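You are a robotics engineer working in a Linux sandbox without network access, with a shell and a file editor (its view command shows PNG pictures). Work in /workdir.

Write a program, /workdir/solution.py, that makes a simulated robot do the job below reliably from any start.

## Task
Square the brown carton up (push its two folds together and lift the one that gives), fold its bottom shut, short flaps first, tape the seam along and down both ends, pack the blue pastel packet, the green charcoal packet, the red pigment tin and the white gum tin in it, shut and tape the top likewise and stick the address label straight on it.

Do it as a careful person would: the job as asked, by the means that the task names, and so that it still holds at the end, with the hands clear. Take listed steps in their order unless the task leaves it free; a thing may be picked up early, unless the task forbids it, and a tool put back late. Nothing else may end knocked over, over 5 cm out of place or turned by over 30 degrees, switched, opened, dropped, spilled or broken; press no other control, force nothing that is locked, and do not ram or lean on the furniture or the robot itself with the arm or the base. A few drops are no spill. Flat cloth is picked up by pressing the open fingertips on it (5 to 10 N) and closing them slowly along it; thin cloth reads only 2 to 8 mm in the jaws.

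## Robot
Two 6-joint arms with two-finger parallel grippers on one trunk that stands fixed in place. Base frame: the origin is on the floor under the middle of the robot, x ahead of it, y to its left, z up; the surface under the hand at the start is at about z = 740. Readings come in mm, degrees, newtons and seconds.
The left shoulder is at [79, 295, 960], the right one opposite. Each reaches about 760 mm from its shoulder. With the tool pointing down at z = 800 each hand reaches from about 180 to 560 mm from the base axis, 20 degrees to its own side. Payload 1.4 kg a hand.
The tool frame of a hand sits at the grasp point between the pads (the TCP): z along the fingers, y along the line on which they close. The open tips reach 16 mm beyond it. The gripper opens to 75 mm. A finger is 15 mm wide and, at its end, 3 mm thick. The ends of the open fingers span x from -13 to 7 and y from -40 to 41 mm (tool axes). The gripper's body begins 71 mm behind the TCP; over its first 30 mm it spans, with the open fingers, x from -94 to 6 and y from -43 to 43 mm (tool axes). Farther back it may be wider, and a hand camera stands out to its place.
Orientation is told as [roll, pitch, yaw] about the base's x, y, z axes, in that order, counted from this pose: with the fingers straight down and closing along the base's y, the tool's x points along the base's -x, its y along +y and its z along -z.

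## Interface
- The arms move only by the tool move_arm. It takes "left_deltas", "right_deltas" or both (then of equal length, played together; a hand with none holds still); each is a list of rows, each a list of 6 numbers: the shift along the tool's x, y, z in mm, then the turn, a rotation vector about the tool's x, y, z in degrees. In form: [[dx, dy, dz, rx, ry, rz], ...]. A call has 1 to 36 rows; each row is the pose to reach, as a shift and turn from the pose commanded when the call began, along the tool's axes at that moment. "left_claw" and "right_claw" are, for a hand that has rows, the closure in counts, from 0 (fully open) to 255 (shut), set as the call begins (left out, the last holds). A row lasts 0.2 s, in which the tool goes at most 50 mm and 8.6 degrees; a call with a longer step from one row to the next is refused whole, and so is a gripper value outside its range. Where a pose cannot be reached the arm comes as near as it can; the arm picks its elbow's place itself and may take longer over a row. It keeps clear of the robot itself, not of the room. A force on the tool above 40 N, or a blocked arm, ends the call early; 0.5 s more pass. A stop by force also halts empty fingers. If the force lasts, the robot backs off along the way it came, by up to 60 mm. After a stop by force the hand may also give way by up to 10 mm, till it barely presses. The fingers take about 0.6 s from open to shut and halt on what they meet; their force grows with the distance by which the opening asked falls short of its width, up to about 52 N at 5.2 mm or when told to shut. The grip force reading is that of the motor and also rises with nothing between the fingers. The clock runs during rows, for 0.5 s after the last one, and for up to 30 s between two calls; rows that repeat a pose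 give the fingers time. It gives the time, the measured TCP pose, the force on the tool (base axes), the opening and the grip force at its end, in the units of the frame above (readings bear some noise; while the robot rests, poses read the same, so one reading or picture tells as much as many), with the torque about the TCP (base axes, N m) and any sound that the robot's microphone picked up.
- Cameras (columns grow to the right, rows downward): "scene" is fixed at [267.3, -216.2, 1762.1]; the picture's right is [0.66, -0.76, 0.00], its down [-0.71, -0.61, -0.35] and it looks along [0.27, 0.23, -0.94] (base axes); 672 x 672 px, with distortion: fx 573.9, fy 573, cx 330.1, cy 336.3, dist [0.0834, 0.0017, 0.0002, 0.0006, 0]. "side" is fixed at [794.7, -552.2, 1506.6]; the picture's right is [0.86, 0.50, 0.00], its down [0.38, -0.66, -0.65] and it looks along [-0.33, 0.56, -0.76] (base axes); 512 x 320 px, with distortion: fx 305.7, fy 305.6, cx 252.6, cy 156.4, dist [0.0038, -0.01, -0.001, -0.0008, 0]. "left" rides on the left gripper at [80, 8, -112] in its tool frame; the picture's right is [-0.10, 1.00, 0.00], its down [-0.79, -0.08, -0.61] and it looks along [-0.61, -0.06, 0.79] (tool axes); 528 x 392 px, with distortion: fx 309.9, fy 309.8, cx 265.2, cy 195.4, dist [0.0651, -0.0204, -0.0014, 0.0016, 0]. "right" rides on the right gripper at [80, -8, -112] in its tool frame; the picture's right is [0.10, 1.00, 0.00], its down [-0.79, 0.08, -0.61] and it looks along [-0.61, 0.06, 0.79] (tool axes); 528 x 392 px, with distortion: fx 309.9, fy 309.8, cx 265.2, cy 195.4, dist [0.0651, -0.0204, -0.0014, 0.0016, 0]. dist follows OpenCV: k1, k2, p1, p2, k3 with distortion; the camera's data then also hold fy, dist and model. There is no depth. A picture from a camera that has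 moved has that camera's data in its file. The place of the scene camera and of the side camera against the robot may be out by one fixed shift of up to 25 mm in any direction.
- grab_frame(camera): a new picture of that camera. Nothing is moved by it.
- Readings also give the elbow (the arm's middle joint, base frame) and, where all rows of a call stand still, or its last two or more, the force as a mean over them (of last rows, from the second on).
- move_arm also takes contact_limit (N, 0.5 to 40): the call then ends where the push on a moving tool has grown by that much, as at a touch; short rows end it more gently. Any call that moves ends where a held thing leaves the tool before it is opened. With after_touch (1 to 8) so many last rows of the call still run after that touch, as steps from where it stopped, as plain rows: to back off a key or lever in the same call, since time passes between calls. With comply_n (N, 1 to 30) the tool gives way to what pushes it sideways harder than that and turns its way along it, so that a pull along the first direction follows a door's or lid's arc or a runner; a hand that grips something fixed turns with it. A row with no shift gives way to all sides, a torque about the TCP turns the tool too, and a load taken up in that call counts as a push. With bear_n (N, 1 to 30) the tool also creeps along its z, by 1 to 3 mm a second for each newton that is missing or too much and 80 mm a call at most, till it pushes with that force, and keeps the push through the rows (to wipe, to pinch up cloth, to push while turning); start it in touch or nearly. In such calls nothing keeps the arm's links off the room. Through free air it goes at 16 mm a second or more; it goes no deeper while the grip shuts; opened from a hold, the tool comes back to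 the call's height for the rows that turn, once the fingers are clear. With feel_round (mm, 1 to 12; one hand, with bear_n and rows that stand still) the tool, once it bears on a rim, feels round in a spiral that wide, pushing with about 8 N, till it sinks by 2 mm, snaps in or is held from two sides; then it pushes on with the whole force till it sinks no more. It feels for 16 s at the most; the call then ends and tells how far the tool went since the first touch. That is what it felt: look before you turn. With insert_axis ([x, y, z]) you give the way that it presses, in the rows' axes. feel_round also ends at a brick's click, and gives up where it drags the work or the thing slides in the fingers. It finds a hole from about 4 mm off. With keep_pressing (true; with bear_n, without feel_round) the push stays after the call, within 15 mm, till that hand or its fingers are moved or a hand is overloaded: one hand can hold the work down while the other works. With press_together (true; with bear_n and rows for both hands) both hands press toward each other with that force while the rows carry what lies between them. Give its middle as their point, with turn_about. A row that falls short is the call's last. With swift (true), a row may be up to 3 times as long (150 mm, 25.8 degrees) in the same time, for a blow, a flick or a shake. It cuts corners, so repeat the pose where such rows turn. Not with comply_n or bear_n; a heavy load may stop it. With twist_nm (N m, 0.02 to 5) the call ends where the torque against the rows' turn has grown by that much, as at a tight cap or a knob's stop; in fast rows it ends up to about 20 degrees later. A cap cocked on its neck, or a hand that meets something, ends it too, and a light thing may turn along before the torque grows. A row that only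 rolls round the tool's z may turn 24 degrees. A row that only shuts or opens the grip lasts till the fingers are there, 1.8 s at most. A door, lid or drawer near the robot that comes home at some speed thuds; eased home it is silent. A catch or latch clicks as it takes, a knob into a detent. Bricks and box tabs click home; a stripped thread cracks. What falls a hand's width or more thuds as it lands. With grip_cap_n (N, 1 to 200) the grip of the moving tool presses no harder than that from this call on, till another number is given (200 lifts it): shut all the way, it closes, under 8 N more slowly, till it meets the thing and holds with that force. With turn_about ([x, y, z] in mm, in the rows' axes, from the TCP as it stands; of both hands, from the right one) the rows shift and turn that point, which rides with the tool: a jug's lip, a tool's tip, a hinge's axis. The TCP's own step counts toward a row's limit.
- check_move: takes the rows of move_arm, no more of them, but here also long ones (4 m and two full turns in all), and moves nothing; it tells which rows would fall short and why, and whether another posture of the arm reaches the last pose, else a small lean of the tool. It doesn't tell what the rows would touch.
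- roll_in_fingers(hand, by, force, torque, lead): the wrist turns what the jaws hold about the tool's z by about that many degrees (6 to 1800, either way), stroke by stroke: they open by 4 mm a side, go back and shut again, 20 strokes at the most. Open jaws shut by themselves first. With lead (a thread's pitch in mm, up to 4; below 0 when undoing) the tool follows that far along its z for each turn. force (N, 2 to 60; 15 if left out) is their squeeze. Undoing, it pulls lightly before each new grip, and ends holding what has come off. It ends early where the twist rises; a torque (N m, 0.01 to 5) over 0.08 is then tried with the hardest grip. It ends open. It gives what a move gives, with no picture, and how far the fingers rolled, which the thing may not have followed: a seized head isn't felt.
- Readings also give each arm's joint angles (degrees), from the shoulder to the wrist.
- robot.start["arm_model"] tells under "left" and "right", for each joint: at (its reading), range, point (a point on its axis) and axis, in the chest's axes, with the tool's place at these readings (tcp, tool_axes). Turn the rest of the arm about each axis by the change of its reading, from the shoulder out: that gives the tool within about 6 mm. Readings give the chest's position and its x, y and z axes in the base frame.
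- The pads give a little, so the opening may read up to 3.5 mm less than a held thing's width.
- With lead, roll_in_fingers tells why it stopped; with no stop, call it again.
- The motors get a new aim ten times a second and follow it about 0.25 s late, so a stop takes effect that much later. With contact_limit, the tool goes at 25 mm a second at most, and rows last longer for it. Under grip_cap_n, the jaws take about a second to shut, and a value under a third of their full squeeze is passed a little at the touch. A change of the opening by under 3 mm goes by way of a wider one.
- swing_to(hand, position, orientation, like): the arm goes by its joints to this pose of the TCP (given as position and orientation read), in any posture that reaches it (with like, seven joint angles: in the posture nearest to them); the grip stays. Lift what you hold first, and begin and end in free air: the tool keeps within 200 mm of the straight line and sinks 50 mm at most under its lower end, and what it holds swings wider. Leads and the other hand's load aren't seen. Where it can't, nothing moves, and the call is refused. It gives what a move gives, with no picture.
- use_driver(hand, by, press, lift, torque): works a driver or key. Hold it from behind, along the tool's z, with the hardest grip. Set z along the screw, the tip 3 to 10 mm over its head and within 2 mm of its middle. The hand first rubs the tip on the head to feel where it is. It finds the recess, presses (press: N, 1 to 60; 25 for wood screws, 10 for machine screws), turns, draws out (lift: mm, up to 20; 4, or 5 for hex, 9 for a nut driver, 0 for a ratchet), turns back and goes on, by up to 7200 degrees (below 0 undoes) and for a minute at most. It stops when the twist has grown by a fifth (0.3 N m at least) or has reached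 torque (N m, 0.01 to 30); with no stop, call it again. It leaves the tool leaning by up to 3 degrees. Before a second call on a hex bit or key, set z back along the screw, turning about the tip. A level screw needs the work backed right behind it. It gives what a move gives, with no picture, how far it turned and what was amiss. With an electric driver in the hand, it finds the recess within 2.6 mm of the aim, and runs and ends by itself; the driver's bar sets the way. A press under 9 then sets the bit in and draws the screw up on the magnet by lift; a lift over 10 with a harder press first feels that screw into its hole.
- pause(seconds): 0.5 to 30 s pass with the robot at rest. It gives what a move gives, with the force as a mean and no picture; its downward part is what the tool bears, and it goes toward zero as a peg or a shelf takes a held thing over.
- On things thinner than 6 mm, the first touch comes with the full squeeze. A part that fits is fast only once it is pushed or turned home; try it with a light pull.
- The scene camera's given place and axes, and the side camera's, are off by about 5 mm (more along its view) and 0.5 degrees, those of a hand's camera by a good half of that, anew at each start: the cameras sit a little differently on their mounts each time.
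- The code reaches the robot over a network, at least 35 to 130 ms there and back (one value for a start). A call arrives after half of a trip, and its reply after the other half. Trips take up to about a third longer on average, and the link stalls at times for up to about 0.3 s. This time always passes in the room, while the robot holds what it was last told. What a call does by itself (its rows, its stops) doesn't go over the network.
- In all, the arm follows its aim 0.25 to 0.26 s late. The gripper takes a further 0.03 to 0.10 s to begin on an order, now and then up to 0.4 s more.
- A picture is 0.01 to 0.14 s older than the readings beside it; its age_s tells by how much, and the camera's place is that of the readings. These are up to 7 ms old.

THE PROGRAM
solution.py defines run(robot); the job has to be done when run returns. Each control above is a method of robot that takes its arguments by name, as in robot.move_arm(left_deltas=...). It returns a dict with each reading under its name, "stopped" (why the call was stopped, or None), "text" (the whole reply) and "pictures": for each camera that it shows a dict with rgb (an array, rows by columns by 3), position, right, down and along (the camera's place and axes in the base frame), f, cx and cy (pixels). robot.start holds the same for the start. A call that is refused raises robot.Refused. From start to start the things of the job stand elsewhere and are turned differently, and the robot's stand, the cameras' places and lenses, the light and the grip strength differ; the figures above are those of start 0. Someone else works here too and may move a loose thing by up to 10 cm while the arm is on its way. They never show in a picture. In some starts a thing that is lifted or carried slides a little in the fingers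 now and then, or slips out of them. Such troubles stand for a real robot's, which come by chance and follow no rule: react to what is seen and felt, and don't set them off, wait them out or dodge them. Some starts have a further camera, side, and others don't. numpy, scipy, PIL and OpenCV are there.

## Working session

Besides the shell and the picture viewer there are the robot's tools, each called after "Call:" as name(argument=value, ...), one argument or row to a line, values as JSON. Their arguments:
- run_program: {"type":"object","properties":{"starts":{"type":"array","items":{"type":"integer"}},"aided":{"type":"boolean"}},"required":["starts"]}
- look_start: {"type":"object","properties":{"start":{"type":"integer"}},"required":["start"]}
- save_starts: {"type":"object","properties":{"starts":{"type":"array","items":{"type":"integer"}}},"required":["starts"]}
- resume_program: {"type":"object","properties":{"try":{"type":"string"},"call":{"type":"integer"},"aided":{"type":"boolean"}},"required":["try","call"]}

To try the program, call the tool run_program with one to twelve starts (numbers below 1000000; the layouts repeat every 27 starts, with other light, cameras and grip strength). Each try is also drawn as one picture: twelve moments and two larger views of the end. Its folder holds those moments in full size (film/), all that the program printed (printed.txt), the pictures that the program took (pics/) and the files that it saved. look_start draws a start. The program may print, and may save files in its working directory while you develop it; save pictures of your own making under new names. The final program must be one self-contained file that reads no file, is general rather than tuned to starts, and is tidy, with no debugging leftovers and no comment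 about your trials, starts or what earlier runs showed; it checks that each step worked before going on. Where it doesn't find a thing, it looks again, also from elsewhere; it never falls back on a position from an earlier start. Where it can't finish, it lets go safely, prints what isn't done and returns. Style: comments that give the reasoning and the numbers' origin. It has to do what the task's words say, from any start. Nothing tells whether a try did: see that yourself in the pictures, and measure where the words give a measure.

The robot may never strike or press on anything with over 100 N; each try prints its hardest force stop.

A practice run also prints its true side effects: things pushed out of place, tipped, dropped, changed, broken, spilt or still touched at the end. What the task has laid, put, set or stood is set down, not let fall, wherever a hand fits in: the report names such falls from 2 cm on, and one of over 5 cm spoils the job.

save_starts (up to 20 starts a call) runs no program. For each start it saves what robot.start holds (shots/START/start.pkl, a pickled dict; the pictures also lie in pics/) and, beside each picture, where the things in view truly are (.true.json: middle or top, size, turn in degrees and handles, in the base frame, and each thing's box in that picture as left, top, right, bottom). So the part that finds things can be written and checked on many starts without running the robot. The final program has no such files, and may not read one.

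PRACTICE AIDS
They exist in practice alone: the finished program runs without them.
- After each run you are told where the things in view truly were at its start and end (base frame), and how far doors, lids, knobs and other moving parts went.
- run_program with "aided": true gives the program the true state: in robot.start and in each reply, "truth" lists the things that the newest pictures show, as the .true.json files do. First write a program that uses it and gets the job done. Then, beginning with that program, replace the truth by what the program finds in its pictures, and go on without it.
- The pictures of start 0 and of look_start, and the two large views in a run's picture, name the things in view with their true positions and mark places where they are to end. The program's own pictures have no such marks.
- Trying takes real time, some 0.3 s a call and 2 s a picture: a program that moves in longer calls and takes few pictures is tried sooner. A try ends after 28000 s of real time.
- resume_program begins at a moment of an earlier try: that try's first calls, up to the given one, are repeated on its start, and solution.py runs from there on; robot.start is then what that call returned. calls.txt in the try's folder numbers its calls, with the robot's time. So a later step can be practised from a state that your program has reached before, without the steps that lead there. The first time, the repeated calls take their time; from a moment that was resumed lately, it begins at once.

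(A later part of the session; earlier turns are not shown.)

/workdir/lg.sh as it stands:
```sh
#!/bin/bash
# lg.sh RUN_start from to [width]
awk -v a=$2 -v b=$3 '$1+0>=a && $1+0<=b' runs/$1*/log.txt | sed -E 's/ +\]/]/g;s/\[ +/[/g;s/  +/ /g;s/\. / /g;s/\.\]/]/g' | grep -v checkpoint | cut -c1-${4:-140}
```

```bash
cd /workdir; awk '$1>990&&$1<1050' runs/067_start22/moves.txt | cut -c1-220; cat dev/pic.py
```

```text
990.8 travel<look L 403,150,1015 e 1,0,-1 F -2,2,3 ft -1,-1,-3 o 0 lag 13;
996.6 travel<look R 302,-11,1016 e -1,0,1 F 0,-1,-1 ft 4,2,2 o 0 lag 9;
1000.7 travel<crease L 532,-1,907 e -3,3,-7 F -1,2,4 ft -9,2,-3 o 0 lag 4; R 406,-147,913 e 2,-1,0 F -1,-1,3 ft 4,1,1 o 0 lag 7;
1001.7 settle<crease L 538,-7,922 e 3,-3,9 F 1,0,0 ft -7,1,-2 o 0 lag 6; R 401,-145,912 e -3,1,-1 F -1,1,1 ft 4,0,-1 o 0 lag 11;
1002.7 settle<crease L 532,-6,912 e -2,-2,-2 F 0,-1,-4 ft 1,0,0 o 0 lag 16; R 408,-146,917 e 4,0,4 F 4,3,-4 ft -4,-1,0 o 0 lag 9;
1003.6 settle<crease L 534,-2,908 e 0,2,-5 F 1,0,0 ft 6,-3,0 o 0 lag 21; R 405,-147,912 e 0,-1,-1 F 3,3,-4 ft 1,-1,2 o 0 lag 8;
1004.8 crease<fold_flaps L 525,-12,909 e 1,3,-1 F 1,-2,-2 ft 9,-1,1 o 0 lag 15; R 416,-137,913 e 2,-1,4 F 4,4,-4 ft -4,-1,0 o 0 lag 11;
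1006.2 crease<fold_flaps L 489,-35,887 e -20,-6,-16 F 0,-2,-1 ft 9,-1,1 o 0 lag 19; R 437,-117,909 e 8,3,6 F 3,3,-2 ft -3,-2,0 o 0 lag 10;
1007.5 crease<fold_flaps L 495,-39,890 e -5,0,-4 F -1,0,1 ft -7,3,0 o 0 lag 10; R 442,-111,894 e 3,-1,0 F 4,4,-4 ft -3,-2,1 o 0 lag 10;
1008.9 crease<fold_flaps L 484,-40,869 e -7,8,-14 F -1,-4,-4 ft 8,1,2 o 0 lag 14; R 447,-104,878 e 0,-2,-4 F 3,3,-4 ft -4,-1,1 o 0 lag 8;
1010.2 crease<fold_flaps L 487,-47,861 e 1,7,-7 F -2,-2,-2 ft -7,5,2 o 0 lag 22; R 451,-101,860 e -2,-5,-7 F 3,3,-5 ft -3,-1,3 o 0 lag 10;
1011.7 crease<fold_flaps L 483,-44,835 e 0,12,-16 F 0,-3,-4 ft 7,0,3 o 0 lag 4; R 452,-98,843 e -3,-5,-8 F 2,2,-5 ft 1,0,4 o 0 lag 30;
1013.1 crease<fold_flaps L 483,-44,832 e 0,13,-20 F 0,-2,-1 ft 3,1,-1 o 0 lag 19; R 452,-98,844 e -3,-5,-8 F 2,2,-3 ft -1,-1,4 o 0 lag 18;
1022.2 crease<fold_flaps L 526,-17,923 e 2,-3,7 F -1,1,0 ft -8,2,-2 o 0 lag 9; R 412,-135,916 e -2,1,0 F -4,-4,4 ft 4,1,-1 o 0 lag 9;
1024.2 travel<look L 477,168,927 e 0,0,-1 F 1,1,1 ft 4,0,1 o 0 lag 10;
1026.5 travel<look R 375,-167,1048 e 3,0,2 F -2,-2,3 ft -4,2,-1 o 0 lag 4;
1029.7 travel<look L 288,44,1046 e -1,-6,5 F -2,1,4 ft 2,-2,0 o 0 lag 13;
1033.0 travel<look R 496,-319,968 e -1,0,0 F 1,-1,1 ft -4,4,0 o 0 lag 6;
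1036.2 travel<look L 362,128,1025 e 0,0,2 F 1,-1,1 ft 1,-3,2 o 0 lag 3;
1042.2 travel<look R 239,-111,1000 e 0,0,0 F 1,0,1 ft 2,1,2 o 0 lag 2;
1044.5 draw_back<recover L 362,126,1026 e 0,-1,0 F 0,1,1 ft 1,0,2 o 0 lag 3; R 239,-111,1000 e 1,-1,0 F 0,1,1 ft 2,1,2 o 0 lag 3;
1045.9 grip<draw_back L 363,126,1026 e 1,-1,1 F 0,1,1 ft 1,0,2 o 15 lag 3;
1047.2 grip<draw_back R 238,-111,999 e 0,0,-1 F 0,0,1 ft 1,2,3 o 15 lag 2;
1049.4 draw_back<recover L 351,133,1029 e 3,-2,1 F 0,0,1 ft 1,0,2 o 15 lag 3; R 217,-130,1041 e 1,1,1 F 0,0,1 ft 2,0,1 o 15 lag 4;
import sys,glob,cv2,numpy as np,os
# pic.py RUN:t0:t1[:cams] ...  pictures between two times
ims=[]; W=int(os.environ.get('W',440))
if os.path.exists('/workdir/v/a.png'): os.remove('/workdir/v/a.png')
for a in sys.argv[1:]:
    r,t0,t1,*c=a.split(':'); d=glob.glob(f'/workdir/runs/{r}')[0]
    f=sorted([x for x in glob.glob(d+'/pics/*.png') if not x.split('/')[-1].startswith('000')],key=lambda x:int(x.split('/')[-1].split('_')[0]))
    T=[float(l.split()[1]) for l in open(d+'/calls.txt') if 'grab' in l][-len(f):]
    for x,t in zip(f,T):
        if float(t0)<=t<=float(t1) and x.split('_')[-1][0] in (c[0] if c else 'lr'):
            i=cv2.imread(x); i=cv2.resize(i[:320] if 'scene' not in x else i[130:537],(W,W*320//528),interpolation=cv2.INTER_AREA); cv2.putText(i,'%.0f %s'%(t,x.split('_')[-1][0]),(3,14),0,.5,(0,255,255),1); ims.append(i)
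ims=ims[:12]; c=min(1320//W,len(ims)); ims+=[0*ims[0]]*(-len(ims)%c); cv2.imwrite('/workdir/v/a.png',np.vstack([np.hstack(ims[i:i+c]) for i in range(0,len(ims),c)]))
```

```bash
cd /workdir; python dev/pic.py 067_start22:965:1080; ./lg.sh 067_start22 900 972 220; awk '$1>930&&$1<965' runs/067_start22/moves.txt | cut -c1-220
```

```text
925.6 fit 2 share 0.00 [480 -60.8 794] -43.3 moved [0 0 0] [92.2 90 90 90 90 55.8 100.1 55.8 101.2]
928.6 fit 3 share 0.00 [480 -60.8 794] -43.3 moved [0 0 0] [92.2 90 90 90 90 55.8 100.1 55.8 101.2]
932.3 fit 4 share 0.00 [480 -60.8 794] -43.3 moved [0 0 0] [92.2 90 90 90 90 55.8 100.1 55.8 101.2]
940.6 fit 5 share 0.59 [454.6 -93.2 794] -35.0 moved [-25.4 -32.5 0] [92.3 90 90 90 90 47.2 98.7 27.8 100.7]
940.6 > recover
947.7 > carry_carton
971.4 fit 2 share 0.58 [467.3 -75.8 794] -44.2 moved [-12.7 -10.8 0] [92.3 90 90 90 90 47.2 98.7 27.8 100.7]
971.4 > carry_carton
932.3 travel<look R 266,-76,1009 e -3,0,-1 F 0,-2,5 ft 0,0,-3 o 0 lag 10;
940.6 travel<look L 387,218,915 e -2,-1,0 F 0,2,2 ft -3,-4,1 o 0 lag 9;
942.8 draw_back<recover L 387,216,914 e 1,-2,0 F 0,0,1 ft 3,4,-2 o 0 lag 8; R 268,-78,1010 e 0,-1,-1 F 0,0,0 ft 0,-2,-1 o 0 lag 1;
944.1 grip<draw_back L 387,216,914 e 1,-2,0 F 0,0,1 ft 0,2,-1 o 15 lag 8;
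945.5 grip<draw_back R 268,-78,1010 e 0,-1,0 F 0,0,0 ft -2,-1,-3 o 15 lag 1;
947.7 draw_back<recover L 376,211,974 e 1,-1,0 F 1,-2,1 ft 2,4,-1 o 15 lag 8; R 243,-105,1063 e 0,-3,0 F -1,-1,1 ft 2,0,1 o 15 lag 8;
953.9 travel<carry_carton L 332,-7,798 e -1,0,-1 F 0,1,1 ft 0,-1,3 o 0 lag 3; R 571,-175,796 e -7,3,-3 F 0,-2,2 ft -6,3,2 o 0 lag 6;
954.9 settle<carry_carton L 336,-7,802 e 3,0,2 F 0,0,0 ft 2,0,3 o 0 lag 5; R 584,-179,803 e 6,-1,4 F -1,-1,1 ft -6,2,2 o 0 lag 7;
955.8 settle<carry_carton L 332,-5,797 e -1,2,-2 F 1,-1,-3 ft 0,-1,1 o 0 lag 15; R 580,-178,799 e 2,0,0 F -3,-2,0 ft 0,1,2 o 0 lag 15;
956.8 settle<carry_carton L 334,-6,799 e 1,0,0 F 5,-6,-6 ft -2,2,1 o 0 lag 11; R 578,-180,801 e 0,-2,2 F 0,-1,-1 ft 5,0,-3 o 0 lag 16;
959.1 carry_carton<slide_to L 352,-18,801 e 1,2,2 F 13,-12,-11 ft -6,5,0 o 0 lag 35; R 559,-163,800 e -1,2,1 F -2,6,-2 ft 9,-5,-4 o 0 lag 25;
961.5 carry_carton<slide_to L 382,16,801 e -4,-5,1 F 7,-5,-3 ft -8,4,2 o 0 lag 37; R 573,-147,799 e -2,3,0 F -1,7,-1 ft 10,-6,-3 o 0 lag 29;
964.0 carry_carton<slide_to L 368,33,800 e -2,-3,1 F -5,6,8 ft 3,-3,-2 o 0 lag 11; R 592,-167,801 e 1,-2,2 F -1,-1,1 ft -6,2,2 o 0 lag 9;
```

View /workdir/v/a.png

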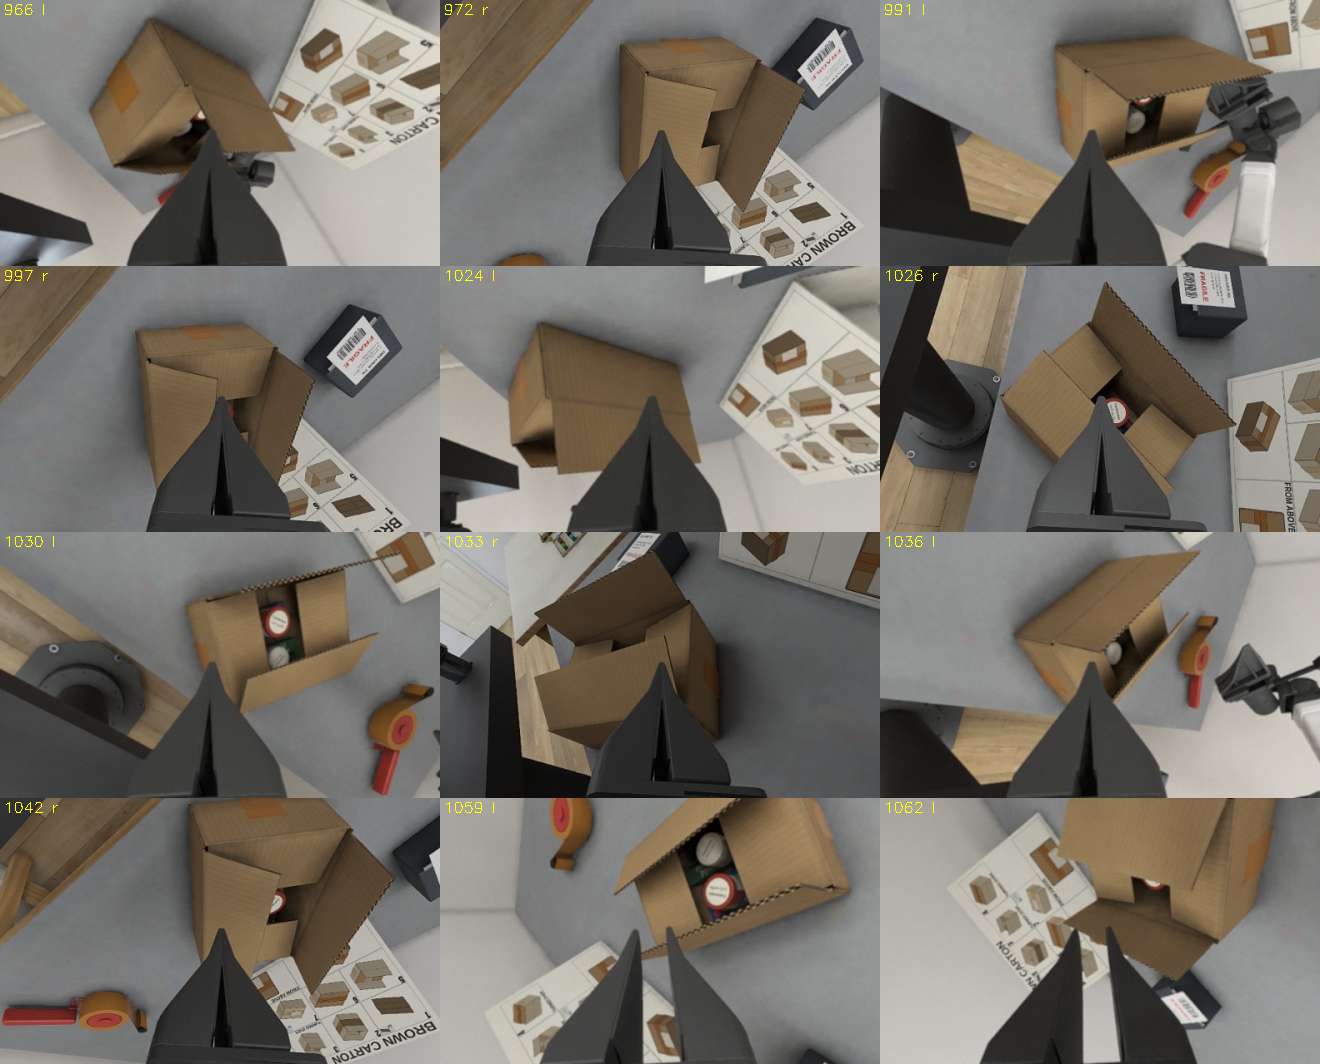

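```bash
cd /workdir; ./lg.sh 067_start22 860 926 220; awk '$1>885&&$1<925' runs/067_start22/moves.txt | cut -c1-220; echo; for r in 16 18 19 20 21; do echo $r; grep -n 'crease<' runs/067_start$r/moves.txt | tail -10 | cut -c1-200; done
```

```text
860.0 fit 2 share 0.69 [391.2 -99.5 794] -90.3 moved [0.9 1.1 0] [92.5 90 90 90 90 -0.2 100.1 -0.1 101.2]
860.0 fold the short top flaps | c 390,-100,792 hd -90 up 0,100,0 lbf=90 ltf=101 lw=88 rbf=90 rtf=100 rw=88
860.0 > carry_carton
891.3 fit 2 share 0.72 [480 -60.8 794] -43.3 moved [0 4.2 0] [92.2 90 90 90 90 -0.2 100.1 -0.1 101.2]
891.3 > crease
925.6 fit 2 share 0.00 [480 -60.8 794] -43.3 moved [0 0 0] [92.2 90 90 90 90 55.8 100.1 55.8 101.2]
887.6 travel<look L 355,36,993 e -1,0,0 F 2,1,-3 ft 0,0,1 o 0 lag 13;
891.3 travel<look R 414,-240,1036 e 0,0,1 F -2,0,2 ft 4,1,3 o 0 lag 8;
898.3 travel<crease L 563,20,915 e 7,-4,7 F 0,0,0 ft -1,0,0 o 0 lag 8; R 405,-146,909 e 1,0,1 F 0,-1,3 ft 4,0,0 o 0 lag 7;
899.3 settle<crease L 551,28,905 e -4,3,-3 F 0,1,1 ft 7,-2,1 o 0 lag 16;
900.2 settle<crease L 555,25,910 e -1,1,1 F 0,1,3 ft -10,2,-3 o 0 lag 9; R 405,-145,907 e 1,1,-1 F 1,1,-1 ft 4,-1,-1 o 0 lag 4;
901.2 settle<crease L 555,24,908 e -1,-1,0 F -1,1,2 ft -10,2,-2 o 0 lag 7; R 401,-146,907 e -3,0,-2 F -3,-3,4 ft 0,1,-2 o 0 lag 11;
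902.4 crease<fold_flaps L 546,13,908 e 0,0,-1 F 1,-2,-2 ft 9,-2,1 o 0 lag 14; R 414,-136,907 e -1,-1,-2 F 4,4,-3 ft -4,-2,0 o 0 lag 10;
903.7 crease<fold_flaps L 531,1,900 e 0,4,-8 F -1,-5,-4 ft 8,1,0 o 0 lag 29; R 429,-120,908 e 0,-1,-1 F 6,6,-4 ft -7,-5,2 o 0 lag 20;
905.1 crease<fold_flaps L 527,-5,896 e 7,10,-7 F -3,-6,-5 ft 1,6,1 o 0 lag 41; R 439,-110,904 e -2,-3,1 F 8,9,-8 ft -7,-6,3 o 0 lag 18;
906.4 crease<fold_flaps L 527,-5,881 e 17,20,-13 F -4,-9,-7 ft 9,6,4 o 0 lag 57; R 450,-99,894 e 0,-2,-1 F 7,8,-8 ft -6,-5,4 o 0 lag 12;
907.8 crease<fold_flaps L 509,-1,841 e 8,32,-41 F -5,-4,3 ft -5,6,-1 o 0 lag 43; R 454,-97,868 e -4,-8,-14 F 6,7,-8 ft -5,-5,5 o 0 lag 14;
909.2 crease<fold_flaps L 502,-6,836 e 6,33,-32 F -2,-8,-6 ft 11,4,4 o 0 lag 35; R 455,-96,848 e -9,-14,-20 F 4,6,-8 ft -2,-4,5 o 0 lag 19;
910.8 crease<fold_flaps L 503,-5,834 e 9,37,-18 F -1,-6,-3 ft -5,9,6 o 0 lag 35; R 460,-90,844 e -7,-11,-7 F 4,5,-10 ft -3,-5,11 o 0 lag 43;
912.1 crease<fold_flaps L 502,-5,835 e 9,37,-17 F -1,-6,-2 ft -7,9,4 o 0 lag 32; R 461,-89,845 e -6,-9,-7 F 4,5,-8 ft -3,-4,8 o 0 lag 33;
921.2 crease<fold_flaps L 537,-1,916 e 2,-2,0 F -1,1,1 ft -8,3,-2 o 0 lag 8; R 423,-122,916 e -3,1,0 F -4,-4,4 ft 4,2,-1 o 0 lag 9;
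923.3 travel<look L 542,231,930 e -6,2,0 F 0,1,0 ft 7,2,1 o 0 lag 11;

16
369:880.9 crease<fold_flaps L 395,-32,889 e -1,-2,1 F 0,2,5 ft -2,-1,-2 o 0 lag 21; R 389,-169,887 e 2,-1,-1 F 0,-3,6 ft -1,0,-3 o 0 lag 13;
385:924.7 crease<fold_flaps L 541,16,911 e 0,0,2 F 1,-2,-3 ft 9,-1,1 o 0 lag 11; R 416,-137,908 e 3,-3,0 F 3,4,-4 ft -3,-1,0 o 0 lag 10;
386:926.2 crease<fold_flaps L 526,4,904 e -1,4,-5 F -1,-5,-3 ft 11,2,1 o 0 lag 26; R 431,-122,908 e 3,-4,0 F 7,8,-6 ft -7,-6,3 o 0 lag 20;
387:927.6 crease<fold_flaps L 520,-3,901 e 4,9,-2 F -2,-7,-6 ft 10,4,2 o 0 lag 34; R 441,-111,903 e 2,-5,0 F 7,9,-7 ft -7,-6,3 o 0 lag 18;
388:929.0 crease<fold_flaps L 507,-16,892 e 1,7,-2 F -2,-8,-8 ft 10,4,5 o 0 lag 36; R 452,-100,893 e 4,-4,-2 F 6,8,-8 ft -7,-5,4 o 0 lag 12;
389:930.4 crease<fold_flaps L 495,-29,873 e -3,2,-9 F -2,-4,-7 ft 9,2,6 o 0 lag 32; R 460,-92,878 e 4,-5,-4 F 5,6,-8 ft -5,-4,5 o 0 lag 19;
390:931.8 crease<fold_flaps L 486,-33,856 e -6,5,-12 F 0,-1,-4 ft 6,0,5 o 0 lag 25; R 464,-87,862 e 3,-6,-6 F 4,5,-10 ft -3,-1,6 o 0 lag 33;
391:933.3 crease<fold_flaps L 490,-35,844 e 0,6,-8 F 1,-2,-9 ft 2,1,8 o 0 lag 53; R 466,-85,847 e 2,-7,-5 F 3,4,-11 ft 0,-2,11 o 0 lag 55;
392:934.7 crease<fold_flaps L 490,-35,844 e 0,5,-7 F 0,-2,-8 ft 1,1,7 o 0 lag 48; R 466,-85,847 e 2,-7,-5 F 3,4,-10 ft -1,-4,10 o 0 lag 49;
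393:943.9 crease<fold_flaps L 532,3,919 e 2,0,3 F 0,1,1 ft -8,1,-1 o 0 lag 7; R 424,-124,916 e 0,-2,0 F -3,-2,2 ft 3,1,-1 o 0 lag 8;
18
390:902.7 crease<fold_flaps L 391,-28,888 e -2,1,0 F -1,3,7 ft 0,0,-2 o 0 lag 18; R 397,-166,889 e 3,1,0 F -1,-1,6 ft -1,1,-2 o 0 lag 16;
406:941.7 crease<fold_flaps L 552,8,912 e 1,-1,3 F 1,-1,-2 ft 8,-1,0 o 0 lag 11; R 417,-134,909 e 3,-1,0 F 3,3,-3 ft -4,-1,0 o 0 lag 11;
407:943.1 crease<fold_flaps L 538,-3,901 e 2,3,-7 F -2,-4,-3 ft 10,3,0 o 0 lag 30; R 432,-118,908 e 2,0,0 F 5,6,-4 ft -7,-4,1 o 0 lag 22;
408:944.5 crease<fold_flaps L 533,-9,899 e 8,10,-5 F -2,-8,-6 ft 11,4,1 o 0 lag 39; R 442,-108,904 e 1,-2,0 F 7,8,-6 ft -7,-5,3 o 0 lag 19;
409:946.0 crease<fold_flaps L 522,-21,893 e 7,8,-2 F -2,-9,-8 ft 10,5,6 o 0 lag 44; R 453,-96,893 e 3,0,-1 F 5,6,-6 ft -7,-5,3 o 0 lag 11;
410:947.4 crease<fold_flaps L 510,-32,878 e 3,6,-4 F -2,-7,-9 ft 8,3,6 o 0 lag 45; R 461,-87,880 e 2,0,-3 F 4,4,-8 ft -5,-3,4 o 0 lag 20;
411:948.8 crease<fold_flaps L 487,-44,848 e -14,-1,-19 F 0,-1,-7 ft 0,1,6 o 0 lag 49; R 466,-81,864 e 3,0,-4 F 2,2,-8 ft -3,-2,6 o 0 lag 39;
412:950.2 crease<fold_flaps L 497,-47,844 e -2,-1,-7 F 1,-1,-9 ft 2,-1,11 o 0 lag 62; R 469,-79,846 e 3,-1,-5 F 1,1,-8 ft 1,2,6 o 0 lag 56;
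413:951.6 crease<fold_flaps L 498,-47,845 e -1,-1,-7 F 1,0,-8 ft -1,1,9 o 0 lag 58; R 469,-80,846 e 3,-2,-5 F 0,1,-7 ft 1,1,6 o 0 lag 50;
414:961.0 crease<fold_flaps L 539,-3,912 e 0,-1,-4 F -2,2,3 ft -8,1,-1 o 0 lag 7; R 425,-121,916 e 0,1,0 F -5,-5,4 ft 4,2,-1 o 0 lag 9;
19
389:956.4 crease<fold_flaps L 392,-31,888 e 0,-1,-1 F -1,2,6 ft -1,0,-2 o 0 lag 20; R 395,-167,885 e -1,1,-3 F -1,-2,9 ft -1,0,-3 o 0 lag 15;
405:995.7 crease<fold_flaps L 544,11,911 e 0,1,3 F 1,-1,-1 ft 8,-1,1 o 0 lag 16; R 411,-134,907 e 2,-1,-1 F 3,4,-3 ft -4,-2,0 o 0 lag 10;
406:997.2 crease<fold_flaps L 531,-3,910 e 1,3,2 F -3,-2,0 ft 4,4,-1 o 0 lag 32; R 425,-118,908 e 2,-1,0 F 6,6,-4 ft -7,-7,1 o 0 lag 20;
407:998.6 crease<fold_flaps L 527,-9,906 e 7,9,2 F -2,-7,-6 ft 10,2,3 o 0 lag 41; R 435,-107,903 e 1,-3,0 F 7,8,-6 ft -6,-6,4 o 0 lag 16;
408:1000.1 crease<fold_flaps L 515,-20,897 e 6,8,2 F -4,-2,0 ft -4,6,4 o 0 lag 43; R 445,-96,894 e 1,-2,0 F 7,9,-9 ft -6,-6,5 o 0 lag 11;
409:1001.5 crease<fold_flaps L 502,-36,875 e 0,0,-8 F -3,-3,-6 ft 9,1,5 o 0 lag 34; R 453,-87,881 e 1,-2,-2 F 5,6,-9 ft -3,-3,6 o 0 lag 27;
410:1003.0 crease<fold_flaps L 498,-40,860 e 2,3,-8 F -4,-1,-3 ft -5,4,5 o 0 lag 43; R 458,-81,865 e 1,-2,-3 F 4,5,-11 ft -2,-1,6 o 0 lag 46;
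411:1004.5 crease<fold_flaps L 495,-41,849 e 1,5,-2 F 1,-2,-11 ft 1,1,10 o 0 lag 57; R 457,-81,844 e -3,-4,-7 F 3,4,-12 ft 3,2,8 o 0 lag 66;
412:1005.9 crease<fold_flaps L 495,-41,849 e 2,5,-2 F 1,-1,-10 ft 2,0,10 o 0 lag 54; R 457,-81,844 e -3,-5,-8 F 3,4,-11 ft 1,0,9 o 0 lag 61;
413:1015.2 crease<fold_flaps L 532,-5,924 e -2,-4,8 F -1,2,3 ft -8,3,-2 o 0 lag 10; R 419,-120,914 e -1,0,-2 F -4,-4,4 ft 4,2,0 o 0 lag 9;
20
391:920.0 crease<fold_flaps L 397,-35,887 e 0,-1,-1 F -1,3,6 ft 0,-1,-2 o 0 lag 21; R 392,-173,888 e 2,-1,0 F 0,-2,4 ft 0,0,-1 o 0 lag 13;
407:961.3 crease<fold_flaps L 542,13,909 e 2,1,0 F 1,-2,-3 ft 9,-2,1 o 0 lag 17; R 417,-140,912 e 4,-1,3 F 3,3,-3 ft -4,-2,-1 o 0 lag 11;
408:962.9 crease<fold_flaps L 528,0,905 e 3,4,-3 F -2,-5,-4 ft 8,2,0 o 0 lag 29; R 432,-123,913 e 5,-1,5 F 5,5,-3 ft -8,-5,1 o 0 lag 20;
409:964.3 crease<fold_flaps L 523,-6,904 e 8,9,0 F -2,-7,-7 ft 10,3,4 o 0 lag 38; R 443,-112,908 e 4,-1,5 F 6,6,-4 ft -7,-5,2 o 0 lag 17;
410:965.7 crease<fold_flaps L 512,-17,895 e 7,9,0 F -3,-4,-2 ft -4,6,3 o 0 lag 39; R 453,-101,898 e 5,-1,4 F 5,6,-6 ft -7,-4,3 o 0 lag 13;
411:967.3 crease<fold_flaps L 499,-31,877 e 2,4,-5 F -4,-4,-6 ft -1,5,4 o 0 lag 44; R 462,-91,886 e 7,0,3 F 4,4,-8 ft -6,-2,6 o 0 lag 26;
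412:968.7 crease<fold_flaps L 494,-38,854 e 2,3,-13 F -1,-3,-9 ft 6,0,6 o 0 lag 29; R 469,-85,870 e 8,0,2 F 2,2,-9 ft -2,0,6 o 0 lag 47;
413:970.1 crease<fold_flaps L 486,-39,846 e -3,5,-6 F 1,-2,-11 ft 0,1,12 o 0 lag 58; R 471,-87,846 e 7,-4,-6 F 0,0,-8 ft 2,2,6 o 0 lag 64;
414:971.5 crease<fold_flaps L 486,-38,846 e -3,6,-6 F 1,-2,-10 ft 1,1,12 o 0 lag 53; R 470,-87,845 e 7,-4,-6 F -1,-1,-7 ft 3,1,6 o 0 lag 58;
415:980.9 crease<fold_flaps L 531,-1,918 e 2,-2,2 F 0,1,0 ft -8,2,-2 o 0 lag 7; R 423,-126,916 e -1,1,0 F -4,-4,3 ft 4,2,-1 o 0 lag 9;
21
379:899.2 crease<fold_flaps L 395,-36,889 e 0,-3,1 F -1,3,6 ft -1,-1,-2 o 0 lag 19; R 390,-172,888 e 3,0,0 F -1,-3,5 ft 0,2,-3 o 0 lag 14;
395:941.5 crease<fold_flaps L 537,2,911 e 3,-1,2 F 1,-1,-2 ft 10,-1,2 o 0 lag 14; R 385,-128,911 e 0,-3,2 F 4,2,-4 ft -2,-3,-1 o 0 lag 11;
396:942.9 crease<fold_flaps L 521,-8,906 e 3,3,-2 F -2,-5,-3 ft 11,0,0 o 0 lag 26; R 401,-115,911 e -1,-3,3 F 8,5,-6 ft -7,-6,1 o 0 lag 26;
397:944.3 crease<fold_flaps L 515,-14,904 e 10,6,1 F -3,-7,-6 ft 10,4,3 o 0 lag 39; R 412,-105,907 e -2,-3,3 F 9,6,-7 ft -8,-5,4 o 0 lag 22;
398:945.7 crease<fold_flaps L 504,-25,893 e 11,4,-2 F -6,-5,-5 ft -2,6,3 o 0 lag 56; R 426,-94,898 e 0,-2,3 F 7,5,-8 ft -6,-4,3 o 0 lag 10;
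399:947.1 crease<fold_flaps L 488,-38,870 e 4,-2,-13 F -4,-4,-8 ft 10,1,6 o 0 lag 39; R 435,-87,885 e 0,-1,3 F 6,4,-9 ft -5,-3,6 o 0 lag 29;
400:948.6 crease<fold_flaps L 485,-40,852 e 7,1,-15 F -3,-2,-8 ft 9,-1,6 o 0 lag 39; R 441,-81,871 e 0,0,3 F 4,2,-11 ft -2,-1,8 o 0 lag 55;
401:950.0 crease<fold_flaps L 485,-39,844 e 10,5,-8 F 0,-2,-12 ft 5,1,13 o 0 lag 64; R 441,-80,849 e -3,-2,-3 F 2,1,-11 ft 3,1,8 o 0 lag 79;
402:951.4 crease<fold_flaps L 485,-40,844 e 11,4,-7 F 0,-2,-11 ft 4,0,12 o 0 lag 61; R 441,-81,848 e -3,-3,-4 F 2,1,-10 ft 3,1,6 o 0 lag 72;
403:960.8 crease<fold_flaps L 525,-8,917 e 4,-1,1 F -2,2,1 ft -9,2,0 o 0 lag 8; R 398,-113,920 e 1,2,4 F -1,-1,0 ft 2,4,0 o 0 lag 9;
```

```bash
cd /workdir; sed -n 1,382p src/50_motion.py
```

```text
# ---------------------------------------------------------------- moving

class GiveUp(Exception):
    """A step could not be done."""


def fixed(shape):
    return Part(shape, (ORIGIN, np.eye(3)), None)


class Room:
    """What the arms must keep clear of, as boxes."""

    # The robot's own bench, which carries the arms, and the space over it that the robot guards:
    # with room to spare, and as closely as check_move shows it.
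    BENCH = fixed(block(-200, 170, -390, 390, 0, 919))
    WIDE_GUARD = [fixed(block(-200, 110, -120, 120, 0, 1050))]
    CLOSE_GUARD = [fixed(block(-200, 10, -150, 150, 0, 1150)), fixed(block(5, 115, 245, 355, 0, 1030))]

    def __init__(self, parts, guard=WIDE_GUARD):
        parts = [self.BENCH, *guard, *parts]
        self.axes = np.hstack([part.pose[1] for part in parts]).astype(np.float32)
        self.middles = np.hstack([part.pose[0] @ part.pose[1] + part.shape.middle for part in parts]).astype(np.float32)
        self.halves = np.hstack([part.shape.half for part in parts]).astype(np.float32)

    def gaps(self, centres, radii):
        """Distance of each ball from the nearest box or the table."""
        over = np.abs(centres.astype(np.float32) @ self.axes - self.middles) - self.halves
        x, y, z = (np.maximum(over[..., k::3], 0) for k in range(3))
        return np.minimum(np.sqrt((x * x + y * y + z * z).min(-1)), centres[..., 2] - TABLE) - radii


def ball_gap(a, b):
    """Least distance between two sets of balls."""
    squares = (a[0] ** 2).sum(-1)[..., :, None] + (b[0] ** 2).sum(-1)[..., None, :] - 2 * a[0] @ transposed(b[0])
    return (np.sqrt(np.maximum(squares, 0)) - a[1][:, None] - b[1]).min((-1, -2))


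def other(hand):
    return HANDS[hand == "left"]


# About how many mm the hand's farthest point goes for a degree of each joint.
SWEEP = vec(8, 8, 7, 4.5, 3.5, 2)
# The joints' stiffness in N m per degree, their friction in degrees (a fixed part and a part per N m),
# and how far they sink for each N m of gravity; all from comparing commands with readings.
STIFFNESS = np.radians(vec(80, 80, 80, 10, 10, 10))
FRICTION, FRICTION_RISE = vec(0.33, 0.16, 0.56, 0.8, 0.85, 0.85), vec(0.13, 0.18, 0.13, 1, 1, 1)
SINKING = vec(0, 0.035, 0.05, 0.1, 0.65, 0.3)
# A row may go 50 mm and 8.6 degrees.
ROW_SHIFT, ROW_TURN, MOST_ROWS = 46, 8.1, 36

Goal = namedtuple("Goal", "place axes force", defaults=(None, ORIGIN))


def between(a, b, n):
    return a + np.outer(np.arange(1, n + 1) / n, b - a)


def find_way(start, end, gap, margin):
    """Postures from start to end, joined by straight lines on which gap(postures) stays over the margin.

    Near an end that is itself closer than that, no more is asked than to draw away.
    """
    ends = np.array([start, end])
    at_ends = gap(ends) - 1.5

    def distance(a, b):
        return norm((a - b) * SWEEP)

    def free_part(a, b):
        way = between(a, b, int(distance(a, b) / 18) + 1)
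        need = np.minimum(margin, (at_ends + 0.12 * distance(way[:, None], ends)).min(1))
        return way[:np.r_[gap(way) < need, True].argmax()], len(way)

    def free(a, b):
        way, n = free_part(a, b)
        return len(way) == n

    if free(start, end):
        return [end]
    rng = np.random.default_rng(0)
    trees = [[start], [end]]
    parents = [[-1], [-1]]

    def grow(k, target):
        i = int(np.argmin(distance(np.array(trees[k]), target)))
        way, n = free_part(trees[k][i], target)
        for q in way[::-4][::-1]:
            trees[k].append(q)
            parents[k].append(i)
            i = len(trees[k]) - 1
        return i, len(way) == n

    def branch(k, i):
        return [] if i < 0 else branch(k, parents[k][i]) + [trees[k][i]]

    for count in range(600):
        k = count % 2
        target = trees[k][rng.integers(len(trees[k]))] + rng.normal(0, 18, 6) - vec(0, 8, 0, 0, 0, 0)
        i = grow(k, target.clip(RANGE[:, 0] + 2, RANGE[:, 1] - 2))[0]
        j, met = grow(1 - k, trees[k][i])
        if met:
            way = (branch(k, i) + branch(1 - k, j)[-2::-1])[::1 - 2 * k]
            break
    else:
        return None
    for sweep in range(3):
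        if sweep:
            way = [start, *np.vstack([between(a, b, 5) for a, b in zip(way, way[1:])])]
        short, i = [way[0]], 0
        while i < len(way) - 1:
            i = next((j for j in range(len(way) - 1, i + 1, -1) if free(way[i], way[j])), i + 1)
            short.append(way[i])
        way = short
    return way[1:]


class Drive:
    """What one arm has been told, and the allowance for its soft, sticking joints."""

    def __init__(self, arm, q):
        self.arm = arm
        self.aim = q                    # the joint readings that are wanted
        self.sent = q                   # the joint angles that are commanded
        self.force = ORIGIN             # the wanted push on the work
        self.sense = np.zeros(6)        # the way in which each joint moved last
        self.trim = np.zeros(6)
        self.sure = True                # whether the robot is known to count from the same command
        # Learnt for each joint: the error of FRICTION as a share of it, and a fixed offset.
        self.learnt = np.zeros((6, 2))
        self.doubt = np.tile(np.diag([0.2, 0.3]) ** 2, (6, 1, 1))

    def allowances(self, q, force):
        """The lead that holds posture and force, and the further lead that overcomes friction."""
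        c = nominal_chain(self.arm.hand, q)
        bare, loaded = gravity_torques(c, NO_LOAD), gravity_torques(c, self.arm.load)
        push = torques(c, c.place + c.axes @ self.arm.point, force)
        lead = (push + bare - loaded) / STIFFNESS - SINKING * bare + self.learnt[:, 1] + self.trim
        return lead, (FRICTION + FRICTION_RISE * np.abs(loaded - push)) * (1 + self.learnt[:, 0])

    def commands(self, qs, forces):
        lead, friction = self.allowances(qs, forces)
        senses = []
        for step in np.diff(np.vstack([self.aim, qs]), axis=0):
            self.sense = np.where(np.abs(step) > 0.02, np.sign(step), self.sense)
            senses.append(self.sense)
        self.aim, self.force = qs[-1], forces[-1]
        return (qs + lead + friction * senses).clip(RANGE[:, 0] + 0.3, RANGE[:, 1] - 0.3)

    def learn(self, q, moved):
        """One Kalman step for each joint that has come to rest after a clear move through free air."""
        row = np.c_[self.sense * self.allowances(q, ORIGIN)[1], np.ones(6)] * moved[:, None]
        self.doubt = self.doubt + np.diag([0.02, 0.04]) ** 2
        gain = apply(self.doubt, row)
        gain /= ((gain * row).sum(1) + 0.25 ** 2)[:, None]
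        self.learnt += gain * (self.aim - q).clip(-3, 3)[:, None]
        self.doubt = self.doubt - gain[:, :, None] * (row[:, None, :] @ self.doubt)

    def felt(self, q):
        """The push on the work, from how far the joints lag behind their commands."""
        c = nominal_chain(self.arm.hand, q)
        lead, friction = self.allowances(q, ORIGIN)
        J = np.cross(c.hinges, c.place + c.axes @ self.arm.point - c.points) / 1000 / STIFFNESS[:, None]
        return np.linalg.lstsq(J / friction[:, None], (self.sent - q - lead) / friction, rcond=None)[0]


class Body:
    """The two arms, moved by goals for their true tool poses."""

    def __init__(self, robot):
        self.robot, self.reply = robot, robot.start
        self.arms = {hand: Arm(hand) for hand in HANDS}
        self.drives = {hand: Drive(self.arms[hand], self.q(hand)) for hand in HANDS}
        self.heard = []

    def q(self, hand):
        return np.array(self.reply[hand + "_joint angles"], float)[JOINTS]

    def pose(self, hand):
        return self.arms[hand].pose(self.q(hand))

    def aim(self, hand):
        return Goal(*self.arms[hand].pose(self.drives[hand].aim), self.drives[hand].force)

    def felt(self, hand):
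        return self.drives[hand].felt(self.q(hand))

    def opening(self, hand):
        return self.reply[hand + "_opening"]

    def note(self, reply):
        self.reply = reply
        self.heard += re.findall(r"rip|snap|thud", str(reply.get("heard", "")))

    def wait(self, seconds):
        self.note(self.robot.pause(seconds=seconds))

    def send(self, commands, openings=None, **options):
        """Play rows of commanded joint angles.  False if the robot ended the move early."""
        ways = {hand: np.vstack([self.drives[hand].sent, qs]) for hand, qs in commands.items()}
        splits = 1
        for hand, way in ways.items():
            c = nominal_chain(hand, way)
            steps = pose_step((c.place[:-1], c.axes[:-1]), (c.place[1:], c.axes[1:]))
            splits = np.maximum(splits, np.ceil(np.maximum(norm(steps[:, :3]) / ROW_SHIFT, norm(steps[:, 3:]) / ROW_TURN)))
        ways = {hand: np.vstack([between(a, b, int(n)) for a, b, n in zip(way, way[1:], splits)])
                for hand, way in ways.items()}
        for hand, opening in (openings or {}).items():
            self.arms[hand].opening = max(opening, 0)
            options[hand + "_claw"] = int(round(255 * (1 - np.clip(opening, 0, 75) / 75)))
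        for first in range(0, int(splits.sum()), MOST_ROWS):
            for hand, way in ways.items():
                rows, drive = way[first:first + MOST_ROWS], self.drives[hand]
                options[hand + "_deltas"] = pose_step(nominal_chain(hand, drive.sent), nominal_chain(hand, rows)).tolist()
                drive.sent = rows[-1]
            self.note(self.robot.move_arm(**options))
            if self.reply["stopped"] or any("out of reach" in key for key in self.reply):
                # From here on the robot counts from about where the hands are.
                for hand, drive in self.drives.items():
                    drive.sure = False
                    if hand in ways or self.reply["stopped"]:
                        drive.aim = drive.sent = self.q(hand)
                        drive.force, drive.trim = ORIGIN, np.zeros(6)
                return False
        return True

    def agree(self, hand):
        """Rows count from the last command, which a stop leaves in doubt.  A swing is given outright and ends that."""
        drive = self.drives[hand]
        place, axes = nominal_chain(hand, drive.sent)[:2]
        angles = Rotation.from_matrix(axes @ DOWN).as_euler("xyz", degrees=True)
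        with suppress(self.robot.Refused):
            self.note(self.robot.swing_to(hand=hand, position=place.tolist(), orientation=angles.tolist(),
                                          like=np.insert(drive.sent, 2, 0).tolist()))
            drive.sure = not self.reply["stopped"]

    def allowed(self, hand, goals):
        """Whether the robot would take a hand through the goals, with the other arm standing as it does."""
        drive = copy(self.drives[hand])
        places, axes, forces = map(np.array, zip(*goals))
        commands = drive.commands(self.arms[hand].joints(places, axes)[0], forces)
        rows = pose_step(nominal_chain(hand, drive.sent), nominal_chain(hand, commands))
        return "other arm" not in self.robot.check_move(**{hand + "_deltas": rows.tolist()})["text"]

    def play(self, ways, openings=None, **options):
        """Follow, for each hand, rows of (wanted joint readings, wanted push); the shorter way waits at its end."""
        n = max(len(qs) for qs, _ in ways.values())
        padded = {hand: [np.pad(rows, ((0, n - len(rows)), (0, 0)), "edge") for rows in way] for hand, way in ways.items()}
        return self.send({hand: self.drives[hand].commands(*way) for hand, way in padded.items()}, openings, **options)

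    def move(self, goals, openings=None, step=25, rows=1, rest=0, **options):
        """Straight lines through each hand's goals, all hands keeping in step.

        A line takes at least so many rows, none longer than step; rest adds rows that stand still.
        """
        goals = {hand: [way] if isinstance(way, Goal) else list(way) for hand, way in goals.items()}
        last = {hand: self.aim(hand) for hand in goals}
        lines = {hand: [] for hand in goals}
        for stage in zip(*goals.values()):
            stage = {hand: goal._replace(axes=last[hand].axes) if goal.axes is None else goal
                     for hand, goal in zip(goals, stage)}
            steps = {hand: pose_step(last[hand], goal) for hand, goal in stage.items()}
            n = int(np.ceil(max(rows, *(max(norm(s[:3]) / step, norm(s[3:]) / 7) for s in steps.values()))))
            for hand, goal in stage.items():
                lines[hand].append((*stepped(last[hand], between(np.zeros(6), steps[hand], n)),
                                    between(last[hand].force, goal.force, n)))
            last = stage
        ways = {}
        for hand, line in lines.items():
            places, axes, forces = (np.concatenate(column + (column[-1][-1:],) * rest) for column in zip(*line))
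            qs, margins = self.arms[hand].joints(places, axes)
            if margins.min() < -8:
                raise GiveUp(f"the {hand} hand cannot reach {places[margins.argmin()].round()}")
            ways[hand] = qs.clip(RANGE[:, 0], RANGE[:, 1]), forces
        if not self.play(ways, openings, **options) and self.reply["stopped"]:
            raise GiveUp("a move was stopped: " + self.reply["stopped"])

    def grip(self, hand, opening, rows=3, **options):
        return self.send({hand: [self.drives[hand].sent] * rows}, {hand: opening}, **options)

    def settle(self, *hands, within=1.5):
        """Take out what is left between aim and reading, in free air."""
        for _ in range(3):
            commands = {}
            for hand in hands:
                drive = self.drives[hand]
                miss = drive.aim - self.q(hand)
                if norm(self.aim(hand).place - self.pose(hand)[0]) > within or np.abs(miss).max() > 1:
                    far = np.abs(miss) * SWEEP > 0.8
                    drive.trim = drive.trim + far * miss * np.where(np.sign(miss) == drive.sense, 0.9, 0.3)
                    drive.sense = np.where(far, np.sign(miss), drive.sense)
                    commands[hand] = drive.commands(np.tile(drive.aim, (2, 1)), np.tile(drive.force, (2, 1)))
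            if not commands:
                return
            self.send(commands)

    def gap_function(self, hand, room, beside):
        """How near postures of one arm come to the room and to the other arm at the posture beside."""
        others = self.arms[other(hand)].balls(beside)

        def gap(qs):
            balls = self.arms[hand].balls(qs)
            return np.minimum(room.gaps(*balls).min(-1), ball_gap(balls, others) - 8)
        return gap

    def paced(self, hand, way):
        """Rows along a chain of postures, slower at its corners so that they are not cut."""
        rows = []
        for a, b in zip([self.drives[hand].aim, *way], way):
            fine = nominal_chain(hand, np.vstack([a, between(a, b, 8)]))
            steps = pose_step((fine.place[:-1], fine.axes[:-1]), (fine.place[1:], fine.axes[1:]))
            n = int(8 * max(norm(steps[:, :3]).max() / 43, norm(steps[:, 3:]).max() / 7.6)) + 1
            rows.append(a + np.outer(np.r_[np.arange(0.5, n), n] / n, b - a))
        return np.vstack(rows)

    def travel(self, targets, room, openings=None, margin=20):
        """Take the hands through free air to postures or goals, together where that is safe."""
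        targets = {hand: self.arms[hand].joints(*target[:2])[0] if isinstance(target, Goal) else target
                   for hand, target in targets.items()}
        targets = {hand: q.clip(RANGE[:, 0] + 0.5, RANGE[:, 1] - 0.5) for hand, q in targets.items()
                   if hand in (openings or {}) or np.abs(q - self.drives[hand].aim).max() > 0.1}
        for hand in targets:
            if not self.drives[hand].sure:
                self.agree(hand)
        if not targets:
            return
        for hand, opening in (openings or {}).items():
            if opening < self.arms[hand].opening - 30:
                self.grip(hand, opening, rows=1)
            self.arms[hand].opening = max(opening, self.arms[hand].opening)
        for order in (list(targets), list(targets)[::-1])[:len(targets)]:
            now, ways = {hand: self.drives[hand].aim for hand in HANDS}, {}
            for hand in order:
                gap = self.gap_function(hand, room, now[other(hand)])
                way = gap(targets[hand]) > -4 and find_way(now[hand], targets[hand], gap, margin)
                if not way:
                    break
                ways[hand], now[hand] = self.paced(hand, way), targets[hand]
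            else:
                break
        else:
            raise GiveUp("no free way for the " + " and ".join(targets) + " hand")
        if len(ways) == 2:
            # The second hand sets off as early as it can without meeting the first.
            first, second = order
            for delay in (*range(0, len(ways[first]), 3), len(ways[first])):
                late = np.vstack([np.tile(self.drives[second].aim, (delay, 1)), ways[second]])
                n = max(len(late), len(ways[first]))
                both = [self.arms[hand].balls(np.pad(qs, ((0, n - len(qs)), (0, 0)), "edge"))
                        for hand, qs in ((first, ways[first]), (second, late))]
                gaps = ball_gap(*both)
                if gaps.min() > min(40, gaps[0] - 3, gaps[-1] - 3):
                    break
            ways[second] = late
        for hand in ways:
            self.drives[hand].trim = np.zeros(6)
        if self.play({hand: (qs, np.zeros((len(qs), 3))) for hand, qs in ways.items()}, openings):
            for hand, qs in ways.items():
                self.drives[hand].learn(self.q(hand), np.abs(qs[-1] - qs[max(0, len(qs) - 6)]) > 1.5)
        elif self.reply["stopped"]:
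            # An arm that strains to lift a load the last bit of the way is taken to be blocked.
            if max(np.abs(self.q(hand) - q).max() for hand, q in targets.items()) > 5:
                raise GiveUp("a move through free air was stopped")
        elif margin > 25:
            raise GiveUp("the robot refuses the way")
        else:
            self.travel(targets, room, openings, margin + 20)

    def carry_low(self, hand, goal, room):
        """Take what the hand holds to above the goal, no higher than needed, so that a slip would do no harm."""
        here, gap = self.aim(hand), self.gap_function(hand, room, self.drives[other(hand)].aim)
        for rise in (16, 35, 60, 100):
            level = max(goal.place[2] + rise, here.place[2])
            start, end = (Goal(vec(*pose.place[:2], level), pose.axes) for pose in (here, goal))
            q, margin = self.arms[hand].joints(*poses_between(start, end, 30))
            if margin.min() > 0 and gap(q).min() > min(8, gap(q[[0, -1]]).min() - 1):
                return self.move({hand: [start, end]}, step=25)
        self.move({hand: Goal(here.place + 40 * Z)})
        self.travel({hand: Goal(goal.place + 55 * Z, goal.axes)}, room)
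```

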